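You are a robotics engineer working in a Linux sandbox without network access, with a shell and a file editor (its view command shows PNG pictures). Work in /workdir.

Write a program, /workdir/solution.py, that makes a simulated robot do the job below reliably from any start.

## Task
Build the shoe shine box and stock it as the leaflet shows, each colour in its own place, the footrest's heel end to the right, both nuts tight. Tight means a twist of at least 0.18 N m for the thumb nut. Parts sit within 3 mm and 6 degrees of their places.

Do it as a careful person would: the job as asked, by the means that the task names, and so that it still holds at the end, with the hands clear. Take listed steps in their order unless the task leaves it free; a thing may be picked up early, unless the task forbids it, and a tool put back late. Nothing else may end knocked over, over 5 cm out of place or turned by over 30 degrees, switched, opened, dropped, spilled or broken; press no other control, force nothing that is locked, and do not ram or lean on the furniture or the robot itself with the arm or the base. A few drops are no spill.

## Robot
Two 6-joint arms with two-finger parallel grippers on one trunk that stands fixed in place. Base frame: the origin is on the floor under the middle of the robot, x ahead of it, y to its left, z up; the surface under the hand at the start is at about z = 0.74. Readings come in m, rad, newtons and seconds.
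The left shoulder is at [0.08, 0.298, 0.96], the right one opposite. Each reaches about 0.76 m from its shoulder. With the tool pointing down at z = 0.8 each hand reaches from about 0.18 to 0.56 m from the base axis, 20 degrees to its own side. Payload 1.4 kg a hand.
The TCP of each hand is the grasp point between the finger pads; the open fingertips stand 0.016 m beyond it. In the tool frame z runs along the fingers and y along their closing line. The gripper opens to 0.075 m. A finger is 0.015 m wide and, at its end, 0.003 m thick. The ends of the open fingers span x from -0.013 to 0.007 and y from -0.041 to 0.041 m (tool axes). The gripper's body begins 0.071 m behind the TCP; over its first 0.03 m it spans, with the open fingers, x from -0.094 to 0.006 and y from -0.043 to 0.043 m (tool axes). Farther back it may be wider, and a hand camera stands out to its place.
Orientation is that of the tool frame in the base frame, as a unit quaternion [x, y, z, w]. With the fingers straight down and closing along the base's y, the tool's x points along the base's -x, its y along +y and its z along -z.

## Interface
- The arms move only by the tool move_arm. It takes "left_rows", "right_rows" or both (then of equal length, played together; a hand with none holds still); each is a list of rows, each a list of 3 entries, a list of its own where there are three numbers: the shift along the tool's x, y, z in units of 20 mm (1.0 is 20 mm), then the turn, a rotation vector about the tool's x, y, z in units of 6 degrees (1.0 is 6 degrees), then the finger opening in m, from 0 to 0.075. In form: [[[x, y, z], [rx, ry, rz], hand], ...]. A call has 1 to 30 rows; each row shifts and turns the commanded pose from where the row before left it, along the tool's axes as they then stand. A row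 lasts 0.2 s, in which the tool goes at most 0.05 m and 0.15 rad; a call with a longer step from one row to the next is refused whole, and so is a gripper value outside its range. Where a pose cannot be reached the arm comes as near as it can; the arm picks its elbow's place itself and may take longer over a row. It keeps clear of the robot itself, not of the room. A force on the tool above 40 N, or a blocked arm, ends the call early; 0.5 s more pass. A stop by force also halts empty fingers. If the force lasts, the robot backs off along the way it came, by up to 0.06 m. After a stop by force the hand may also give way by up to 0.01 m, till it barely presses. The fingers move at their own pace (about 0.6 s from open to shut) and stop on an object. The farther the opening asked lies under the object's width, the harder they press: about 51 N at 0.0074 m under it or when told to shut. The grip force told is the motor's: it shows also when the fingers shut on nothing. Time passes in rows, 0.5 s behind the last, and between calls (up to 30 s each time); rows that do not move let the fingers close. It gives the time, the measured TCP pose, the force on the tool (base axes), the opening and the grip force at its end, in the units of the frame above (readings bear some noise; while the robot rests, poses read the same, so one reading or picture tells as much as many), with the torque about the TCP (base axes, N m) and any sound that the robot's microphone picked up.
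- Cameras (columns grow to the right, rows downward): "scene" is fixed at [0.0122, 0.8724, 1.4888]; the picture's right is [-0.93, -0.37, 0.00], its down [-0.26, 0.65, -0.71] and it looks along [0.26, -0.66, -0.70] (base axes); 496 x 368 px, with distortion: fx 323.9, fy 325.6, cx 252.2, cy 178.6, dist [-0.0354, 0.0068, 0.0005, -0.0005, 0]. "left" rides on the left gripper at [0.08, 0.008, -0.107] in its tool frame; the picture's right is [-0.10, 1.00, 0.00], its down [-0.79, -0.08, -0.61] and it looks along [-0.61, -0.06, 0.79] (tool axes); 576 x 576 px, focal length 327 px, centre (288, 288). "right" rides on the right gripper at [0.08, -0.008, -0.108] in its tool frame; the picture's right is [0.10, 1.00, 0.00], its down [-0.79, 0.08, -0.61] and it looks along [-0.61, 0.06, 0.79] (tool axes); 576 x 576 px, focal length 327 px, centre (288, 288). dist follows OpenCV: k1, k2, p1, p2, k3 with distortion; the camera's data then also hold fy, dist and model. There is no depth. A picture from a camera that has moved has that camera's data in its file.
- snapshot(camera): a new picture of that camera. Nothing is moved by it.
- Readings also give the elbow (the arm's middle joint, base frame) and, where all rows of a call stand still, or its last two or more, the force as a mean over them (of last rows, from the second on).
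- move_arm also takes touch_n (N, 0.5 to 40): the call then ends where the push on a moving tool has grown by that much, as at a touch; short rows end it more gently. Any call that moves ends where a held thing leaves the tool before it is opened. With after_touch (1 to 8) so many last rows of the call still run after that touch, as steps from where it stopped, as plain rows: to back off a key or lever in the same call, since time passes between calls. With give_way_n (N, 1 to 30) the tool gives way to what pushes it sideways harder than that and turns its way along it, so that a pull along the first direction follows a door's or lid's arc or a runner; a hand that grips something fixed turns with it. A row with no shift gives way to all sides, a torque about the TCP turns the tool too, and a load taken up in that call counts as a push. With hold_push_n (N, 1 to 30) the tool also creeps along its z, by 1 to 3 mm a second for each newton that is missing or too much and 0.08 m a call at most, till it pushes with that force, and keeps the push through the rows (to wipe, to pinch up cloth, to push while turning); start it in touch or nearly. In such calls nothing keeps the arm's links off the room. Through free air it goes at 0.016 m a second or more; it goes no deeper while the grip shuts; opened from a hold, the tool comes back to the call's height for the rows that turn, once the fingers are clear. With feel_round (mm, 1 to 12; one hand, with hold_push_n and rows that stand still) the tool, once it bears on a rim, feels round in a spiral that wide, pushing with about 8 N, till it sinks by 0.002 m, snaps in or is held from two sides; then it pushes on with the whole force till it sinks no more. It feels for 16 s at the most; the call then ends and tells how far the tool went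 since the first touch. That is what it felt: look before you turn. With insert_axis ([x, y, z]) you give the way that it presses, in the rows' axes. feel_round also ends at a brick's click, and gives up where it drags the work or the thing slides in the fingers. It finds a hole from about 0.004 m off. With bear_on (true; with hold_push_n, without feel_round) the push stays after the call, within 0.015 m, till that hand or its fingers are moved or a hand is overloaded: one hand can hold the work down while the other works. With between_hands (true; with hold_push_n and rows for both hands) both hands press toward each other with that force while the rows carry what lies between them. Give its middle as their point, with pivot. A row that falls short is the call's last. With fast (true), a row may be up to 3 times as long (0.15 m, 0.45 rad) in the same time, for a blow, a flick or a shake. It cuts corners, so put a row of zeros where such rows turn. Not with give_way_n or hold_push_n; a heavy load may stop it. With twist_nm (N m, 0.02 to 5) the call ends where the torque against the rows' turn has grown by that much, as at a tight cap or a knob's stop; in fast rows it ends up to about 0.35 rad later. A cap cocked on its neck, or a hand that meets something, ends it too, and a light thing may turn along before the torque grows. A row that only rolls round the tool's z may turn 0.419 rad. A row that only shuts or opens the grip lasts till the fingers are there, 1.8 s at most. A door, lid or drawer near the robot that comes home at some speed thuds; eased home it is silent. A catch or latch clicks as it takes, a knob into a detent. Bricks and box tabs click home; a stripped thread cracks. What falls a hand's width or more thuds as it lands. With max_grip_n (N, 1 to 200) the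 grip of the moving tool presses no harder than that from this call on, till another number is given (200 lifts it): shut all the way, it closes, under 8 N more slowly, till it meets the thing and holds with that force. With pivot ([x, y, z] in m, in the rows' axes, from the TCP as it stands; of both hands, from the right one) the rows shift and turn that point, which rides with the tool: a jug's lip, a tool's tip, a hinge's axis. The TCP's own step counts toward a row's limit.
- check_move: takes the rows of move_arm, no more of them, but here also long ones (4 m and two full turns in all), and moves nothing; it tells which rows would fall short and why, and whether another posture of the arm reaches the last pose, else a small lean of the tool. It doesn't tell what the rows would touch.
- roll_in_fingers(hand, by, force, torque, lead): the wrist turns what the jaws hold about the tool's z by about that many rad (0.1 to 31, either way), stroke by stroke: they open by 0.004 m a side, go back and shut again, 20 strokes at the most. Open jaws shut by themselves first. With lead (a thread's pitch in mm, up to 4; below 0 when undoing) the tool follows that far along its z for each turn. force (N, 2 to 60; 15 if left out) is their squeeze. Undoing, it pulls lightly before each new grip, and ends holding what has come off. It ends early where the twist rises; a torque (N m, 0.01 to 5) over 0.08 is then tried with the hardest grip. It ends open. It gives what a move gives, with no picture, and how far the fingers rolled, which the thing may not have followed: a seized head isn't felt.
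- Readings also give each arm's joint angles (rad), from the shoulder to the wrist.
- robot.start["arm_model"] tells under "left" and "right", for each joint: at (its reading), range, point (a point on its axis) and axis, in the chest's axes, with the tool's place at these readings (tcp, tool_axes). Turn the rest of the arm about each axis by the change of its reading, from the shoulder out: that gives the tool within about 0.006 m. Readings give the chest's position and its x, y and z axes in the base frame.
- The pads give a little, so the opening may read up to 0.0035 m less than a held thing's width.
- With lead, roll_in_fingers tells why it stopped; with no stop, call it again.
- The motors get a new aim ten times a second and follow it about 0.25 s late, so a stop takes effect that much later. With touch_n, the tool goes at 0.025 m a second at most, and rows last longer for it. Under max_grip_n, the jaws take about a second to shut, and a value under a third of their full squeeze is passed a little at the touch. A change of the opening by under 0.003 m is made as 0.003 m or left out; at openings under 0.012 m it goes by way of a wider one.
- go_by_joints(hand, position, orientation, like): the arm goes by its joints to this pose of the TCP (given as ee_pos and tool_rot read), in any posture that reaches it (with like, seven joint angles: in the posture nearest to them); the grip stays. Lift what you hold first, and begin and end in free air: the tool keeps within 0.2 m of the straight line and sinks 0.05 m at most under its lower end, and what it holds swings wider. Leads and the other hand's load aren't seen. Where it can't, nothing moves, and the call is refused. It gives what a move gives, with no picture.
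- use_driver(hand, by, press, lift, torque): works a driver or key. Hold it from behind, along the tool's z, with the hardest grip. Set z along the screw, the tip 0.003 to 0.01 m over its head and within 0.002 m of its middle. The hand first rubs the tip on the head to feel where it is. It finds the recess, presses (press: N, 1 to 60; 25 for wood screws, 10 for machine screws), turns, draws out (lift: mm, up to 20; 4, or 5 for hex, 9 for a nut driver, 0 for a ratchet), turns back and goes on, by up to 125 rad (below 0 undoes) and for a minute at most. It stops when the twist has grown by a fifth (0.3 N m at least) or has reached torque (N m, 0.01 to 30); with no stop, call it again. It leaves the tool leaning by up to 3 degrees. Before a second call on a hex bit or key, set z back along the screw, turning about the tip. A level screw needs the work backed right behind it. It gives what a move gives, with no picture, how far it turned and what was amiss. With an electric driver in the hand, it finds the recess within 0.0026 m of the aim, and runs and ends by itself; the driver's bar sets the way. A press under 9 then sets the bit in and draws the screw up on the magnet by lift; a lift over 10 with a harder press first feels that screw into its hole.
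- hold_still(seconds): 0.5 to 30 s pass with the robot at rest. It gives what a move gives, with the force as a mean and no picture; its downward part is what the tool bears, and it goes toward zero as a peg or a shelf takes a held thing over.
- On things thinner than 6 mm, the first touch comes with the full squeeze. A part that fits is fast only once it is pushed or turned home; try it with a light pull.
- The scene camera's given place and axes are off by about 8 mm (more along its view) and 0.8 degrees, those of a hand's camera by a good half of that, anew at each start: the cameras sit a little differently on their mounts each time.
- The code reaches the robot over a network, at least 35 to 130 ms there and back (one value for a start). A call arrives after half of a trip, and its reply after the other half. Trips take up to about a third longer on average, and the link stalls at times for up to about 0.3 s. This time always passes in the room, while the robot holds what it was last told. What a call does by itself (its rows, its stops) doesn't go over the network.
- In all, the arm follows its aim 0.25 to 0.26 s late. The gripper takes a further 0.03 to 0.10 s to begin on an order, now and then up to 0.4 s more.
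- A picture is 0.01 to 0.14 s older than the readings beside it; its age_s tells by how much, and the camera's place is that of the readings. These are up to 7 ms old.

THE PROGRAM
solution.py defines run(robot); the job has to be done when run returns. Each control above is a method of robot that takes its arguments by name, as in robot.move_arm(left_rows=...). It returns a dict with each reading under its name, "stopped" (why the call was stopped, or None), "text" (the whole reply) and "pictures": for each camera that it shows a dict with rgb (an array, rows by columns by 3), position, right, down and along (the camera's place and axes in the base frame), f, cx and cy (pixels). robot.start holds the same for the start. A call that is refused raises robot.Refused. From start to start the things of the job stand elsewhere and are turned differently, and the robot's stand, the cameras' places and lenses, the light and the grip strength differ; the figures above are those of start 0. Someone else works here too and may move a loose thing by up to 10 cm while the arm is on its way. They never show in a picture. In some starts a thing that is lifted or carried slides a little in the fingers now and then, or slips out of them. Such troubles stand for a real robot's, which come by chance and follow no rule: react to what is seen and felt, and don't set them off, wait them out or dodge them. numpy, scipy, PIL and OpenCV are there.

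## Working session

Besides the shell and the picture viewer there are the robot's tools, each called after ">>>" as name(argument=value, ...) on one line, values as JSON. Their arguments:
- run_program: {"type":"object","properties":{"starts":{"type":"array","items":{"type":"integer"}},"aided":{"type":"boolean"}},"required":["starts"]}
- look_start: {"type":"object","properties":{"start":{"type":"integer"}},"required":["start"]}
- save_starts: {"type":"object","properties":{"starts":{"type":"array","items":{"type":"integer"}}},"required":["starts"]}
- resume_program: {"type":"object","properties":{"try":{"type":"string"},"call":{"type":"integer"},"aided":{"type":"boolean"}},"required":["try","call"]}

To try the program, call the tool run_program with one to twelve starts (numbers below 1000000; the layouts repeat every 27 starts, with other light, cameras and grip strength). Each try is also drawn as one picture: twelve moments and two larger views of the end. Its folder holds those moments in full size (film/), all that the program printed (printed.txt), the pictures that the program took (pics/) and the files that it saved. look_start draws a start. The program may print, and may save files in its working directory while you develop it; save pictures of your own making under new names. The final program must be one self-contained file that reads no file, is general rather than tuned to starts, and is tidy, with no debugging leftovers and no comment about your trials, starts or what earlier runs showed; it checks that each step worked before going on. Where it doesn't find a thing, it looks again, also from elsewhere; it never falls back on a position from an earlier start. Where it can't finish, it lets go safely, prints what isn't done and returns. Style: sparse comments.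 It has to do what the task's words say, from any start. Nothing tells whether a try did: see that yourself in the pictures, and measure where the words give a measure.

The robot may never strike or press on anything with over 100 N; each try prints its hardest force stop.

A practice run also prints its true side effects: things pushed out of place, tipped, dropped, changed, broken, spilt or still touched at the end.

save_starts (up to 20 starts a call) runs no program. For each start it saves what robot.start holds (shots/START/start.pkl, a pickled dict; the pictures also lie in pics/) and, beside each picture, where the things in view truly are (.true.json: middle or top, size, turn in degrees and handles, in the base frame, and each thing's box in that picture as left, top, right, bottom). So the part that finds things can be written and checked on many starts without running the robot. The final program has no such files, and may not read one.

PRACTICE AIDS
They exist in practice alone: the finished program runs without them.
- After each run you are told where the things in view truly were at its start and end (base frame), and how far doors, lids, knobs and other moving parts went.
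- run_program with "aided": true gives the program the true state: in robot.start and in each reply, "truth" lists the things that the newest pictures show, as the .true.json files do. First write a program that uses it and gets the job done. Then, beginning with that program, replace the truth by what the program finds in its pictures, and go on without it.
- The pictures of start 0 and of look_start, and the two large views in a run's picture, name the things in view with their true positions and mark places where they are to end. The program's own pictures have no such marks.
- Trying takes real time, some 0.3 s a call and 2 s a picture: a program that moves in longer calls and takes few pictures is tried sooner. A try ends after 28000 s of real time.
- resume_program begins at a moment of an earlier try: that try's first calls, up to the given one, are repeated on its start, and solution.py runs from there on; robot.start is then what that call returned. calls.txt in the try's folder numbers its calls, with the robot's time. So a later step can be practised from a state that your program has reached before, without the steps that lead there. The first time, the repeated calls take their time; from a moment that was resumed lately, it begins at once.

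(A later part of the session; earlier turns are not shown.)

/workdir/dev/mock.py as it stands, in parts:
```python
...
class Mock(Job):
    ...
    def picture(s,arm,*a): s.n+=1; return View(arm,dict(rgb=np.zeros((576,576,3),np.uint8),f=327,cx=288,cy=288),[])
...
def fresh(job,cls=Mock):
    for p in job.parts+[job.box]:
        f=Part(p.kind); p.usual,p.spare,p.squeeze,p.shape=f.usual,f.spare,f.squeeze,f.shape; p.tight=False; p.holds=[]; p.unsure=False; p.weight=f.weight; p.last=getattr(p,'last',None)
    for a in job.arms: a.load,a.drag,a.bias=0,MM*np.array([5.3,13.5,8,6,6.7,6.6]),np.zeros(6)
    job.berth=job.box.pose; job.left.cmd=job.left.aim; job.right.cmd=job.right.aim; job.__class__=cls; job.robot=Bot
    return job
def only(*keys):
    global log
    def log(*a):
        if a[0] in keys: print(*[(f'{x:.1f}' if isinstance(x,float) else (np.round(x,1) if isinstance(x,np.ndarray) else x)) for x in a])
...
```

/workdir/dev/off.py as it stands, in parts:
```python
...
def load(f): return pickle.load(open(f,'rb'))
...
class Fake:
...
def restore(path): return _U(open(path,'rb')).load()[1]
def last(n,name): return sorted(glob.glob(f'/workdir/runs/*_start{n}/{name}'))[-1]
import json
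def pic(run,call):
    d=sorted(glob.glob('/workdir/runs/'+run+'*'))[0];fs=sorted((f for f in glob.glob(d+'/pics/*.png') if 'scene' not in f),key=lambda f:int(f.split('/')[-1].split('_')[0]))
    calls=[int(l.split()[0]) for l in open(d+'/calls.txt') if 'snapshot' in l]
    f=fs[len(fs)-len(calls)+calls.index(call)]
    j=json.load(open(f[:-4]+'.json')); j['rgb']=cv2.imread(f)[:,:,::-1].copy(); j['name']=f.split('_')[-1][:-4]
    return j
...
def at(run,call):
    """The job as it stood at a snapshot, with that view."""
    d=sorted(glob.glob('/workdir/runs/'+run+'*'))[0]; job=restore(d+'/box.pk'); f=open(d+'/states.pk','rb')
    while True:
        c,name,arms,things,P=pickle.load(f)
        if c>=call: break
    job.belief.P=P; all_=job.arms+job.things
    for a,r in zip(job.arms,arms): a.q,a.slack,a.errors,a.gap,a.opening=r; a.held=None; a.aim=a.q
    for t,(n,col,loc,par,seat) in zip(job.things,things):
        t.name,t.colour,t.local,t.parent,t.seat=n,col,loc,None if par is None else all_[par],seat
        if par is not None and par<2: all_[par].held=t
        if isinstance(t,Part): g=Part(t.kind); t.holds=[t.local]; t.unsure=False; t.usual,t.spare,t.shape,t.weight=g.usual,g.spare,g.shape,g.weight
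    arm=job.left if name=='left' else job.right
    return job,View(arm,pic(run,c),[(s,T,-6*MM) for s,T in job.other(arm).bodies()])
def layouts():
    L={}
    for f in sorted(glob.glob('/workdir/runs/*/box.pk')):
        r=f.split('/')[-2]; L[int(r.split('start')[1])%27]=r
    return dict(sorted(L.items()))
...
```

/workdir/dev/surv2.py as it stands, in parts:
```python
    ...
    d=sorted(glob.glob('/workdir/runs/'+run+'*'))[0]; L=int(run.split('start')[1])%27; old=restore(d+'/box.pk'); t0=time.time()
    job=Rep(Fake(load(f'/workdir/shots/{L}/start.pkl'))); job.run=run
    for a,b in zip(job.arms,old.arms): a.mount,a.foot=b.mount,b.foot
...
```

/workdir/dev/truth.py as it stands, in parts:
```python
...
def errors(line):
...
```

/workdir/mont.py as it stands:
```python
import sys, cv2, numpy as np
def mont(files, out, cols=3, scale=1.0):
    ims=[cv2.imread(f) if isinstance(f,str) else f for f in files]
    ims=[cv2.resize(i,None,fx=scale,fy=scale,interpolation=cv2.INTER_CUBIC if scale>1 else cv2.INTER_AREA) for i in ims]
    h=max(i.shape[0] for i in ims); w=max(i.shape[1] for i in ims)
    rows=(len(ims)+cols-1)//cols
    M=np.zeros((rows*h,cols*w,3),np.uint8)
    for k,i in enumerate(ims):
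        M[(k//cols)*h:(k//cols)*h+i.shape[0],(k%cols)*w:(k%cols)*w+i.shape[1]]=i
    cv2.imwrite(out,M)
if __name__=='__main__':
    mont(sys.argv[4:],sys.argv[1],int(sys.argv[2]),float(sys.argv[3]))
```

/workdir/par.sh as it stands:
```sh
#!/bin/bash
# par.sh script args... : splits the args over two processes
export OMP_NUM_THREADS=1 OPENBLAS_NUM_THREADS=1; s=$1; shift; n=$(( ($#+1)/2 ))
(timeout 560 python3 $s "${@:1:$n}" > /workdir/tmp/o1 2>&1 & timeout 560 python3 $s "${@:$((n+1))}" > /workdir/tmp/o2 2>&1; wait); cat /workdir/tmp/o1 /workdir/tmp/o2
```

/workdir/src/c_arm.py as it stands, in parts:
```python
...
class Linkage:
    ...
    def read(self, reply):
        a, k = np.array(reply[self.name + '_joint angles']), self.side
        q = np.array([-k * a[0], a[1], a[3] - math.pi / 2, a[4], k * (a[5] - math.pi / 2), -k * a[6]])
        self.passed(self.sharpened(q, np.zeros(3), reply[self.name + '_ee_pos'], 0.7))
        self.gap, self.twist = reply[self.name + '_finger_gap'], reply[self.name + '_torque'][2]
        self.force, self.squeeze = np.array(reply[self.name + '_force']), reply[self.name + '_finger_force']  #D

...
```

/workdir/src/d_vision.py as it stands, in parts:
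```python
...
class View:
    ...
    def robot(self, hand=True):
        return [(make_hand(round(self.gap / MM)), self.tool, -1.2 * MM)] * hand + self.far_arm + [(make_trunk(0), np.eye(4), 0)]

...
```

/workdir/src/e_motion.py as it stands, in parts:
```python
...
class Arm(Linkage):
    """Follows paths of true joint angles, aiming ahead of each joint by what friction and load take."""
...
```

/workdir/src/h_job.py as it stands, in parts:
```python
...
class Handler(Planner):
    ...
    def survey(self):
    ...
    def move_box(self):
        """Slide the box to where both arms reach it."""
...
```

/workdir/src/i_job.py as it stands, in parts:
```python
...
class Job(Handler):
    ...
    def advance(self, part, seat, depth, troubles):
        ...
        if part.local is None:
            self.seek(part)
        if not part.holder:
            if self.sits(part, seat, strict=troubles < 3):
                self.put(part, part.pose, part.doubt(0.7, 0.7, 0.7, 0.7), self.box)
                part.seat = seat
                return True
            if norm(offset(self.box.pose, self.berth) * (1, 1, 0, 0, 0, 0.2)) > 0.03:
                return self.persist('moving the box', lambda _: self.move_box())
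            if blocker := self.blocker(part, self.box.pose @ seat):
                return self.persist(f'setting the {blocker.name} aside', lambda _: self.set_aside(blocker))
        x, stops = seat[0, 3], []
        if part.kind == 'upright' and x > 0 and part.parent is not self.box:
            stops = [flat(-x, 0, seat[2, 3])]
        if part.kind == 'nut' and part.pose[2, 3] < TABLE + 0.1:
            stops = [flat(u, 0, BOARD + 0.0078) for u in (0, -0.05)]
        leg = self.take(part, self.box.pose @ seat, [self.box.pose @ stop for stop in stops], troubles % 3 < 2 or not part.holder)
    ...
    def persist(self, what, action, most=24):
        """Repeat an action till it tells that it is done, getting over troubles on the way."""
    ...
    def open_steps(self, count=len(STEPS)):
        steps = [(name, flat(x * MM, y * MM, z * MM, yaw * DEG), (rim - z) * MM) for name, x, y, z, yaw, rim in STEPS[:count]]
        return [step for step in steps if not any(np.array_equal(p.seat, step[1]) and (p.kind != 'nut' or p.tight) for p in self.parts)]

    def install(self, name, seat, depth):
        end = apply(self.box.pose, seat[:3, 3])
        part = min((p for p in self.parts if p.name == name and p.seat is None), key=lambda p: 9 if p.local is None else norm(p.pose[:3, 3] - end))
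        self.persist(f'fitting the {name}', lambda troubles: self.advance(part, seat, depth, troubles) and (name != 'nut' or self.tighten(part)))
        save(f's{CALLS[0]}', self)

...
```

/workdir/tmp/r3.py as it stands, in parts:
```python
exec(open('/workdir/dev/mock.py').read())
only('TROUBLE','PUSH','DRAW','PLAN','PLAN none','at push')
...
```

```bash
cd /workdir && cat src/h_job.py
```

```text
# ---------------------------------------------------------------- handling

def patch(pose, x0, x1, y0, y1, step=0.05):
    return apply(pose, np.array([(x, y, 0.03) for x in np.arange(x0, x1 + 0.001, step) for y in np.arange(y0, y1 + 0.001, step)]))


class Handler(Planner):
    def go(self, arm, path, pace, **options):
        stopped = arm.glide(path, pace, **options)
        if stopped:
            raise Trouble(f'the {arm.name} arm was stopped: {stopped}')

    def travel(self, arm, angles, opening=None, wary=()):
        """Go by a free way, with the fingers at the narrower of their old and new openings."""
        change = 0 if opening is None else opening - arm.opening
        if change < 0:
            arm.grip(opening)
        self.go(arm, self.route(arm, angles, wary), 0.034)
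        if change > 0:
            arm.grip(opening)

    def slide(self, arm, *poses, pace=0.02, **options):
        self.go(arm, arm.line(*poses), pace, **options)

    def rise(self, arm, height):
        self.slide(arm, arm.tool_at(self.lifted(arm, arm.angles, height)), pace=0.025)

    def park(self, arm):
        home = arm.solve(tool_down(0.25, 0.44 * arm.side, 1.02, 20 * arm.side, 8))[0]
        if np.abs(home - arm.angles).max() > 0.1:
            self.travel(arm, home)

    def overlook(self, arm, points, views, count, near=0.33):
        self.park(self.other(arm))
        for _ in range(count):
            self.travel(arm, self.lookout(arm, points, views, near), None if arm.held else OPEN)
            views.append(self.picture(arm))
            for thing in [self.box] + self.trays if self.surveyed else ():
                self.track(views[-1], thing)

    def survey(self):
        views = []
        for arm in self.arms:
            arm.anchor()
            self.belief.reset(arm.hand.span, spread(0.2, 0.2, 0.05, 0.05))
        for _ in range(3):
            for arm in self.arms:
                own = [v for v in views if v.arm is arm]
                self.overlook(arm, patch(flat(0, 0.1 * arm.side, TABLE), 0.3, 0.65, -0.3, 0.3), own, 4, 0.5)
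                arm.white = table_colour(own)
                views += own[-4:]
            if self.find_box(views):
                self.revisit(views, [self.box])
                if self.find_trays(views):
                    break
        else:
            raise Trouble('the box and the trays were not found')
        for arm, tray in zip(self.arms[::-1], self.trays[::-1]):
            self.overlook(arm, patch(tray.pose, -0.2, 0.3, -0.15, 0.15), views, 4)
        self.calibrate(views)
        for _ in range(3):
            self.find_parts(views)
            for arm in self.arms if any(p.local is None for p in self.parts) else ():
                self.overlook(arm, patch(self.aisle, -0.15, 0.35, *sorted((0, 0.6 * arm.side))), views, 3)
        self.surveyed = True
        return views

    def find_parts(self, views):
        missing = [p for p in self.parts if p.local is None]
        for part in missing * 2:
            if part.local is None:
                self.find(part, views, (self.aisle, -0.19, 0.42, -0.65, 0.65))
        for kind in {'brush', 'jar'} & {p.kind for p in missing}:
            self.tell_colours(kind, views)

    def lose(self, part):
        part.last, part.seat = apply(part.pose, part.shape.middle), None
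        if part.holder:
            part.holder.held = None
        part.parent = part.local = None

    def review(self, views, around, *but):
        """Find anew the loose parts around a point that no longer fit the pictures."""
        near = [p for p in self.known(*but) if p in self.parts and p.seat is None and not p.holder and norm((p.pose[:3, 3] - around)[:2]) < 0.18]
        for part in sorted(near, key=lambda p: -p.shape.reach):
            pose, base = part.pose, part.parent
            if not self.recheck(part, views) and not self.find_near(part, views, apply(pose, part.shape.middle), 0.07):
                self.put(part, pose, part.doubt(2, 1, 1, 2), base)

    def seek(self, part):
        """Look for a part around where it last was, farther and farther out."""
        around, views = self.aisle[:3, 3] if part.last is None else part.last, []
        arms = sorted(self.arms, key=lambda arm: norm(around - arm.foot[:3, 3]))
        for reach, count in ((0.05, 1), (0.09, 2), (0.2, 2), (0.3, 2)):
            for arm in arms[:count]:
                self.overlook(arm, patch(flat(*around[:2], TABLE), *(-1.6 * reach, 1.6 * reach) * 2, 0.4 * reach), views, 4 - count // 2, 0.24)
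            found = self.find_near(part, views, around, reach)
            save(f'seek{CALLS[0]}', (self, views, part))
            self.review(views, around, part)
            if found:
                part.stayed = norm(apply(part.pose, part.shape.middle) - around) < 0.006
                return
        raise Lost(f'the {part.name} was not found')

    def seek_box(self):
        views = []
        for arm in self.arms * 2:
            self.overlook(arm, patch(self.box.pose, -0.2, 0.2, -0.15, 0.15), views, 2, 0.4)
            if self.track(views[-1], self.box, 0.65, spread(4, 0, 0, 2)) or (self.find_box(views) and self.track(views[-1], self.box)):
                return
        raise Lost('the box was not found')

    def approach(self, arm, part, tool, opening):
        """Go above the tool's pose and look at the part from there; tells how far above."""
        self.park(self.other(arm))
        top = apply(part.pose, part.shape.skin)[:, 2].max()
        hover = max(0.04, top - tool[2, 3] + 0.035)
        zone = make_zone(round(100 + part.shape.reach / MM), round((top - TABLE) / MM - 10)), flat(*part.pose[:2, 3], TABLE)
        self.travel(arm, self.lifted(arm, arm.solve(tool)[0], hover), opening, [zone])
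        view = self.picture(arm)
        for thing in self.trays + [self.box] * (part is not self.box):
            self.track(view, thing)
        stayed, part.stayed = part.stayed, False
        if not self.track(view, part, 0.5, part.doubt(6, 1, 1 if part.upright else 4, 5) + part.lengthwise(part.pose)) and not stayed:
            self.seek_box() if part is self.box else self.lose(part)
            raise Trouble(f'the {part.name} is not where it was')
        return hover

    def push(self, part, arm, tools, poses, bearing=0.0):
        hover = self.approach(arm, part, tools[0], 0)
        moved = flat(*part.pose[:2, 3], 0, offset(part.pose, poses[0])[5]) @ flat(*-poses[0, :2, 3], 0)
        self.slide(arm, raised(moved @ tools[0], 0.6 * hover), moved @ tools[0])
        log('at push', offset(arm.pose, moved @ tools[0]) * 1e3, part.pose[:3, 3] * 1e3, yaw_of(part.pose) / DEG)
        self.slide(arm, *moved @ tools[1:], moved @ tools[-2], pace=0.008, learn=False, bearing=bearing)
        log('push end', offset(arm.pose, moved @ tools[-2]) * 1e3, arm.force)
        self.put(part, moved @ poses[-1], part.doubt(5, 0.5, 0.5, 6))
        self.rise(arm, hover)
        self.see_landed(self.picture(arm), part, moved @ poses)
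        log('pushed', part.local is not None and offset(part.pose, moved @ poses[-1]) * 1e3)

    def grasp(self, arm, part, grasp, width, skew=(0, 0)):
        opening = opening_for(width, PICK_GAP, skew)
        hover = self.approach(arm, part, skewed(part.pose @ grasp, *skew), opening)
        tool = skewed(part.pose @ grasp, *skew)
        if arm.solve(tool)[1] < 0.005:
            raise Trouble(f'the {part.name} is too far off for this grasp')
        shallow = apply(tool, TIP * EZ)[2] - self.ground(tool[:2, 3]) < 0.002 and part.kind != 'nut'
        self.slide(arm, raised(tool, 0.6 * hover), raised(tool, -0.002 * shallow))
        miss = offset(arm.pose, tool)
        log('at grasp', part.name, miss * 1e3)
        if 0.003 < norm(miss[:3]) < 0.008 or (part.kind == 'nut' and norm(miss[:3]) > 0.002):
            self.slide(arm, raised(tool, 0.006), tool, pace=0.008)
            log('again', offset(arm.pose, tool) * 1e3)
        if norm(offset(arm.pose, tool)[:3]) < 0.008:
            arm.grip(0, max_grip_n=part.squeeze)
        log('gripped', arm.gap * 1e3, arm.squeeze, offset(arm.pose, tool) * 1e3)
        if arm.opening or not -min(0.005, width / 2) < arm.gap - width < 0.005:
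            arm.anchor()
            arm.grip(opening)
            self.rise(arm, hover)
            part.misses.append(tool[:3, 3])
            self.seek_box() if part is self.box else self.lose(part)
            raise Trouble(f'the {part.name} was missed')

    def move_box(self):
        """Slide the box to where both arms reach it."""
        goal, (grasps, widths, _) = self.box_berth(), self.box.usual
        d = offset(goal, self.box.pose)
        log('box off', d * 1e3)
        if norm(d[:3]) < 0.012 and abs(d[5]) < 4 * DEG:
            self.berth = self.box.pose
            return True
        path = self.box_path(goal, self.floor_plan(self.box, *self.cargo, front=BRINK))
        arm, k, count = self.box_grip(path)
        log('path', len(path), arm.name, k // 14, k % 14, count)
        self.grasp(arm, self.box, grasps[k], widths[k])
        if norm(offset(path[0], self.box.pose)[:3]) < 0.015:
            hold = inv(self.box.pose) @ arm.pose
            stopped = arm.glide(arm.solve(path[1:count] @ hold)[0], 0.016, learn=False)
            aim = end = path[count - 1] @ hold
            for _ in range(3):
                d = offset(end, arm.pose) * (1, 1, 0, 0, 0, 1)
                log('dragged', offset(end, arm.pose) * 1e3, arm.force)
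                if stopped or norm(d[:3]) > 0.04 or (norm(d[:3]) < 0.004 and abs(d[5]) < 1.5 * DEG):
                    break
                aim = nudged(aim, d)
                stopped = arm.glide(arm.line(aim), 0.016, learn=False)
            arm.anchor()
            pose = arm.pose @ inv(hold)
            self.put(self.box, flat(*pose[:2, 3], TABLE, yaw_of(pose)), spread(6, 0, 0, 3))
        arm.grip(widths[k] + PICK_GAP)
        self.rise(arm, 0.07)
        if not self.track(self.picture(arm), self.box, slack=spread(15, 0, 0, 8)):
            self.seek_box()

    def take_hold(self, arm, part, grasp, scale):
        slip = offset(inv(arm.pose) @ part.pose @ grasp, np.eye(4)) * (1, 0, 1, 0, 1, 0)
        self.put(part, arm.pose @ nudged(np.eye(4), slip) @ inv(grasp), np.zeros((6, 6)), arm)
        arm.held, part.seat, part.holds, part.unsure = part, None, [part.local], False
        self.loosen_in_hand(part, scale)

    def pick(self, part, leg):
        self.grasp(leg.arm, part, leg.grasp, leg.width, leg.skew)
        self.take_hold(leg.arm, part, leg.grasp, 2 if any(leg.skew) or not part.upright else 1)
        self.rise(leg.arm, 0.04)
        self.follow(self.picture(leg.arm), part)
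        log('in hand', offset(part.local @ leg.grasp, np.eye(4)) * 1e3)

    def loosen_in_hand(self, part, scale):
        M = moved_to(part.local[:3, 3], PAD * EZ)
        self.belief.widen(part.span, M @ np.diag([1.2 * MM, 0.3 * MM, 1.2 * MM, 0.4 * DEG, 1.5 * DEG, 0.5 * DEG]) ** 2 @ M.T * scale ** 2)

    def follow(self, view, part):
        """Fit a held part, which may have slid or swung in the fingers; tells whether it fits, or None if it is hidden."""
        arm = part.holder
        if arm.gap < 0.002:
            raise Trouble(f'the {part.name} slipped out')
        tool, own, holds = arm.pose, view.arm is arm, part.holds + [part.local]
        pads, across = apply(tool, PAD * EZ), tool[:3, 1]

        def handicap(pose):
            slips = [offset(pose @ inv(hold) @ frame(PAD * EZ), tool @ frame(PAD * EZ)) for hold in holds]
            return min(15 * max(norm(d[:3]) - 0.009, 0) + max(norm(d[3:]) - 0.1, 0.25 * norm(d[3:])) for d in slips)

        down, leans = across * across[2] - EZ, (0, -4, 4, -8, 8) if part.kind == 'dauber' else (0,)
        starts = [frame(pads + down * sink, turn((across * swing + cross(across, down) * lean) * DEG)) @ frame(-pads) @ part.pose
                  for sink in (0, 0.007, 0.014) for swing in (-18, -9, 0, 9, 18) for lean in leans[:1 if sink else 5]]
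        starts += [tool @ hold for hold in part.holds]
        M = moved_to(part.pose[:3, 3], pads) @ np.kron(np.eye(2), tool[:3, :3])
        S = M @ np.diag([3.5 * MM, 0.4 * MM, 3.5 * MM, 1 * DEG, 4 * DEG, 1 * DEG]) ** 2 @ M.T
        # A hand's own camera sees a divider edge on.
        S += 2 * part.lengthwise(part.pose) * (part.kind in DIVIDERS)
        moved = not (own and part.kind in DIVIDERS) and self.refit(view, part, starts, S, handicap)
        fits = self.track(view, part, 0.4)
        part.holds, part.unsure = holds if moved else part.holds, own and (part.unsure or moved or fits is False)
        return fits

    def observe(self, arm, mates=(), strained=False, across=False):
        """Look at the held part and the box; tells whether the box is where it was."""
        view, part = self.picture(arm, strained), arm.held
        seen = self.track(view, self.box, 0.45, spread(2, 0, 0, 1))
        for thing in self.trays + list(mates):
            self.track(view, thing)
        fits = self.follow(view, part)
        if seen is not False and (across or part.unsure) and not self.look_across(part, mates) and fits is False:
            part.local = part.holds[0]
            raise Trouble(f'the {part.name} has shifted in the fingers')
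        return seen

    def side_view(self, arm, part, face):
        self.travel(arm, self.lookout(arm, apply(part.pose, part.shape.skin[:30]), [], 0.16, face), OPEN)
        return self.picture(arm)

    def look_across(self, part, mates):
        """Let the other hand's camera tell what the holder's hardly can: how far off the part is, and how it is tilted."""
        arm, fits = self.other(part.holder), None
        with suppress(Trouble):
            view = self.side_view(arm, part, part.holder.pose[:3, 1])
            if (seen := self.track(view, self.box, 0.7)) is False:
                self.belief.shake(arm, 20)
                seen = self.track(view, self.box, 0.5)
            if seen is not False:
                for thing in self.trays + list(mates):
                    self.track(view, thing)
                fits = self.follow(view, part)
        self.park(arm)
        return fits

    def see_landed(self, view, part, landings):
        """See whether the part stayed where it was let go, or sank to one of the landings."""
        before = part.pose
        if self.track(view, self.box, 0.45, spread(2, 0, 0, 1)) is False and part.parent is self.box:
            return self.seek_box()
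        for tray in self.trays:
            self.track(view, tray)
        self.refit(view, part, part.pose @ inv(before) @ landings, part.doubt(1, 1, 1, 1))
        if self.track(view, part, 0.5, part.doubt(3, 3, 2, 3)) is False:
            self.lose(part)

    def release(self, part, base, landings):
        arm, drop = part.holder, landings[0][2, 3] - part.pose[2, 3]
        down = abs(drop) < 0.0045
        self.put(part, raised(part.pose, drop * down), part.doubt(1.5, 0.6 if down else 1.5, 1.5, 1.5), base)
        arm.held, bodies, width = None, self.obstacles(arm, part), arm.gap
        gaps = [g for g in (0.02, 0.014, 0.01) if self.clearance(arm, arm.angles[None], bodies, min(width + g, OPEN))[0] > 0.0012]
        arm.grip(width + (gaps + [FREE_GAP])[0])
        self.rise(arm, max(0.035, apply(part.pose, part.shape.skin)[:, 2].max() - arm.pose[2, 3] + 0.03))
        self.see_landed(self.picture(arm), part, landings)
        if part.kind in DIVIDERS and part.parent is self.box:
            self.loosen(part, spread(0.3, 1, 0.5, 0))
            self.see_landed(self.side_view(arm, part, part.pose[:3, 1]), part, landings)

    def put_down(self, part, spot):
        arm = part.holder
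        self.travel(arm, self.lifted(arm, arm.solve(raised(spot, 0.005) @ inv(part.local))[0], 0.028))
        try:
            self.observe(arm)
        except Trouble:
            if arm.gap < 0.002:
                raise
        self.slide(arm, raised(spot, 0.008) @ inv(part.local), raised(spot, -0.003) @ inv(part.local), pace=0.008)
        arm.anchor()
        self.release(part, None, [spot])

    def hand_over(self, part, leg):
        giver, (_, taker, grasp, width) = leg.arm, leg.taker[:4]
        self.travel(giver, giver.solve(leg.spot @ leg.grasp)[0])
        self.follow(self.picture(giver), part)
        self.travel(taker, taker.solve(part.pose @ grasp @ frame(-0.04 * EZ))[0], width + PICK_GAP)
        if self.track(self.picture(taker), part, 0.45, part.doubt(3, 3, 2, 2)) is False or giver.gap < 0.002:
            raise Trouble(f'the {part.name} is not where it should be held')
        self.slide(taker, part.pose @ grasp @ frame(-0.025 * EZ), part.pose @ grasp, pace=0.012)
        log('taking', offset(taker.pose, part.pose @ grasp) * 1e3)
        taker.grip(0, max_grip_n=part.squeeze)
        log('taken', taker.gap * 1e3, giver.gap * 1e3)
        if not -min(0.005, width / 2) < taker.gap - width < 0.005:
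            taker.grip(width + PICK_GAP)
            self.slide(taker, taker.pose @ frame(-0.04 * EZ))
            raise Trouble(f'the {part.name} was missed')
        self.take_hold(taker, part, grasp, 2.5)
        giver.held = None
        giver.grip(giver.gap + 0.008)
        self.slide(giver, giver.pose @ frame(-0.04 * EZ), pace=0.012)
        self.park(giver)
        self.follow(self.picture(taker), part)

    def regain(self):
        """After trouble: stop pushing, see what is still held and get clear."""
        for arm in self.arms:
            arm.anchor()
            if arm.held and arm.gap < 0.002:
                self.lose(arm.held)
            if not arm.held and not arm.opening:
                arm.grip(arm.gap + PICK_GAP)
            if self.clearance(arm, arm.angles[None], self.obstacles(arm))[0] < 0.012:
                arm.glide(arm.line(arm.tool_at(self.lifted(arm, arm.angles, 0.045))), 0.015)
```

```bash
cd /workdir && cat > dev/mock2.py <<'EOF'
exec(open('/workdir/dev/mock.py').read())
class Rep(Job):
    def overlook(s,arm,points,views,count,near=.33):
        for _ in range(count):
            c,name,arms,things,P=s.S.pop(0); assert name==arm.name,(c,name)
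            for a,r in zip(s.arms,arms): a.q,a.slack,a.gap=r[0],r[1],r[3]
            s.robot.next={'pictures':{name:pic(s.run,c)}}; views.append(s.picture(arm))
_anchor=Arm.anchor
for run in sys.argv[1:]:
    only('TROUBLE','stroke',*os.environ.get('K','').split())
    d=sorted(glob.glob('/workdir/runs/'+run+'*'))[0]; L=int(run.split('start')[1])%27; old=restore(d+'/box.pk'); t0=time.time()
    Arm.anchor=lambda s:None
    job=Rep(Fake(load(f'/workdir/shots/{L}/start.pkl'))); job.run=run
    for a,b in zip(job.arms,old.arms): a.mount,a.foot=b.mount,b.foot
    f=open(d+'/states.pk','rb'); job.S=[pickle.load(f) for _ in range(40)]
    try: job.survey()
    except Exception as e: print(run,L,'FAIL',repr(e),[p.name for p in job.parts if p.local is None]); continue
    Arm.anchor=_anchor
    for a in job.arms: a.aim=a.q
    job=fresh(job); print(run,L,*[np.round(a.errors[[0,1,2,3,4,5,24,29]]*1e3).astype(int) for a in job.arms],flush=True)
    try:
        job.persist('moving the box', lambda _: job.move_box())
        for step in job.open_steps(): job.install(*step)
    except Lost as e: print('LOST',e)
    print(job.n,'calls',round(job.clock),'s',round(time.time()-t0),'cpu',flush=True)
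EOF
export OMP_NUM_THREADS=1 OPENBLAS_NUM_THREADS=1; python3 -c "
exec(open('/workdir/dev/off.py').read()); print(layouts())"; time ./par.sh dev/mock2.py 035_start116 035_start121 035_start126 031_start99
```

```text
{0: '035_start108', 1: '031_start82', 2: '031_start83', 3: '031_start84', 4: '035_start139', 5: '035_start113', 6: '031_start87', 7: '030_start88', 8: '035_start116', 9: '030_start90', 10: '035_start118', 11: '035_start119', 12: '030_start93', 13: '035_start121', 14: '035_start122', 15: '035_start123', 16: '031_start97', 17: '030_start98', 18: '035_start126', 19: '031_start100', 20: '035_start128', 21: '030_start102', 22: '031_start103', 23: '030_start104', 24: '030_start105', 25: '031_start106', 26: '031_start107'}
035_start116 8 [ 18   0   2 117  11   7  30 -19] [  0   0  -2  20  14 -54   2  -8]
stroke left 19 0.0
stroke right 19 0.0
552 calls 920 s 34 cpu
035_start121 13 [-1 -1 -2 96 25 41 21 -9] [ -1   7  -3 -18 -12  24  -5   5]
stroke left 19 0.0
stroke right 19 0.0
545 calls 895 s 34 cpu
035_start126 18 [   9    2   -7 -101   -6  -10  -25   -2] [  0   8  -6  72  29  33  14 -14]
stroke left 19 0.0
stroke right 19 0.0
483 calls 802 s 35 cpu
031_start99 18 [-14  -1 -11 -89  -8 -12 -23  19] [  1   6   3  65  28  33  17 -13]
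LOST the neutral jar was not found
342 calls 593 s 53 cpu
real	1m28.641s
user	2m34.401s
sys	0m1.079s
```

```bash
cd /workdir && export OMP_NUM_THREADS=1 OPENBLAS_NUM_THREADS=1; python3 dev/surv2.py 031_start99; K="PLAN PUSH find" python3 dev/mock2.py 031_start99 | grep -i -E "jar|LOST" | cut -c1-200 | head -30
```

```text
old lacks neutral jar
031_start99 18 34 mean [1.9 0.4] max 4.8 vs old 17 [-14  -1 -11 -89  -8 -12 -23  19] [  1   6   3  65  28  33  17 -13] 28
find black jar 0.40 q 0.72 n 466 tint 0.78 m 0.58 [ 357.1 -419.4  743.9] [0. 0. 1.] -3.0
find brown jar 0.33 q 0.57 n 394 tint 0.71 m 0.22 [657.8   6.4 745.1] [ 0. -0.  1.] -3.0
find brown jar 0.32 q 0.72 n 412 tint 0.68 m 0.52 [ 358.9 -279.   744. ] [-0.  0.  1.] -3.0
find brown jar 0.23 q 0.51 n 400 tint 0.65 m 0.16 [ 660.1 -105.   746.4] [ 0. -0.  1.] -3.0
find brown jar 0.22 q 0.56 n 394 tint 0.71 m 0.21 [657.9   6.6 745.2] [ 0. -0.  1.] -3.0
find oxblood jar 0.57 q 0.72 n 480 tint 0.95 m 0.70 [ 357.3 -488.8  744.6] [-0.  0.  1.] -3.0
find neutral jar 0.30 q 0.16 n 451 tint 0.56 m 0.03 [869.8 575.8 749.7] [-0.1  0.   1. ] -3.0
find neutral jar 0.29 q 0.41 n 292 tint 0.79 m 0.21 [ 598.1 -342.8  750.1] [-0. -0.  1.] -3.0
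find neutral jar 0.27 q 0.13 n 463 tint 0.81 m 0.02 [ 649.7 -673.2  741.7] [-0. -0.  1.] -3.0
find neutral jar 0.27 q 0.05 n 346 tint 0.85 m 0.00 [ 368.3 -663.1  745.3] [0. 0. 1.] -3.0
find neutral jar 0.26 q 0.27 n 492 tint 0.67 m 0.09 [690.4 581.2 743.4] [0. 0. 1.] -3.0
find neutral jar 0.26 q 0.13 n 492 tint 0.70 m 0.02 [ 303.6 -661.3  748.9] [ 0. -0.  1.] -3.0
find neutral jar 0.26 q 0.25 n 373 tint 0.47 m 0.06 [ 793.4 -686.   746.7] [ 0. -0.  1.] -3.0
find neutral jar 0.26 q 0.32 n 254 tint 0.77 m 0.13 [ 603.8 -344.2  746.3] [-0.  0.  1.] -3.0
find neutral jar 0.25 q 0.45 n 306 tint 0.62 m 0.22 [ 591.  -430.3  744.8] [ 0. -0.  1.] -3.0
find neutral jar 0.30 q 0.16 n 451 tint 0.56 m 0.03 [869.8 575.8 749.7] [-0.1  0.   1. ] -3.0
find neutral jar 0.29 q 0.41 n 292 tint 0.79 m 0.21 [ 598.1 -342.8  750.1] [-0. -0.  1.] -3.0
find neutral jar 0.27 q 0.13 n 463 tint 0.81 m 0.02 [ 649.7 -673.2  741.7] [-0. -0.  1.] -3.0
find neutral jar 0.27 q 0.05 n 346 tint 0.85 m 0.00 [ 368.3 -663.1  745.3] [0. 0. 1.] -3.0
find neutral jar 0.26 q 0.08 n 447 tint 0.70 m 0.01 [ 291.  -663.4  746.5] [-0. -0.  1.] -3.0
find neutral jar 0.26 q 0.25 n 373 tint 0.47 m 0.06 [ 793.4 -686.   746.7] [ 0. -0.  1.] -3.0
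find neutral jar 0.26 q 0.32 n 254 tint 0.77 m 0.13 [ 603.8 -344.2  746.3] [-0.  0.  1.] -3.0
find neutral jar 0.25 q 0.45 n 306 tint 0.62 m 0.22 [ 591.  -430.3  744.8] [ 0. -0.  1.] -3.0
find neutral jar 0.25 q 0.05 n 368 tint 0.85 m 0.00 [ 353.5 -654.3  744.4] [0. 0. 1.] -3.0
find neutral jar 0.30 q 0.10 n 486 tint 0.69 m 0.01 [874.1 575.  748.4] [-0. -0.  1.] -3.0
find neutral jar 0.27 q 0.42 n 297 tint 0.79 m 0.22 [ 598.2 -342.8  750.5] [-0. -0.  1.] -3.0
find neutral jar 0.25 q 0.02 n 435 tint 0.84 m 0.00 [ 309.8 -661.8  745.6] [-0.  0.  1.] -3.0
find neutral jar 0.25 q 0.05 n 346 tint 0.85 m 0.00 [ 368.3 -663.1  745.3] [0. 0. 1.] -3.0
find neutral jar 0.24 q 0.43 n 295 tint 0.79 m 0.23 [ 598.1 -342.9  749.5] [-0. -0.  1.] -3.0
find neutral jar 0.24 q 0.10 n 491 tint 0.83 m 0.01 [ 635.5 -681.2  745.7] [-0. -0.  1.] -3.0
```

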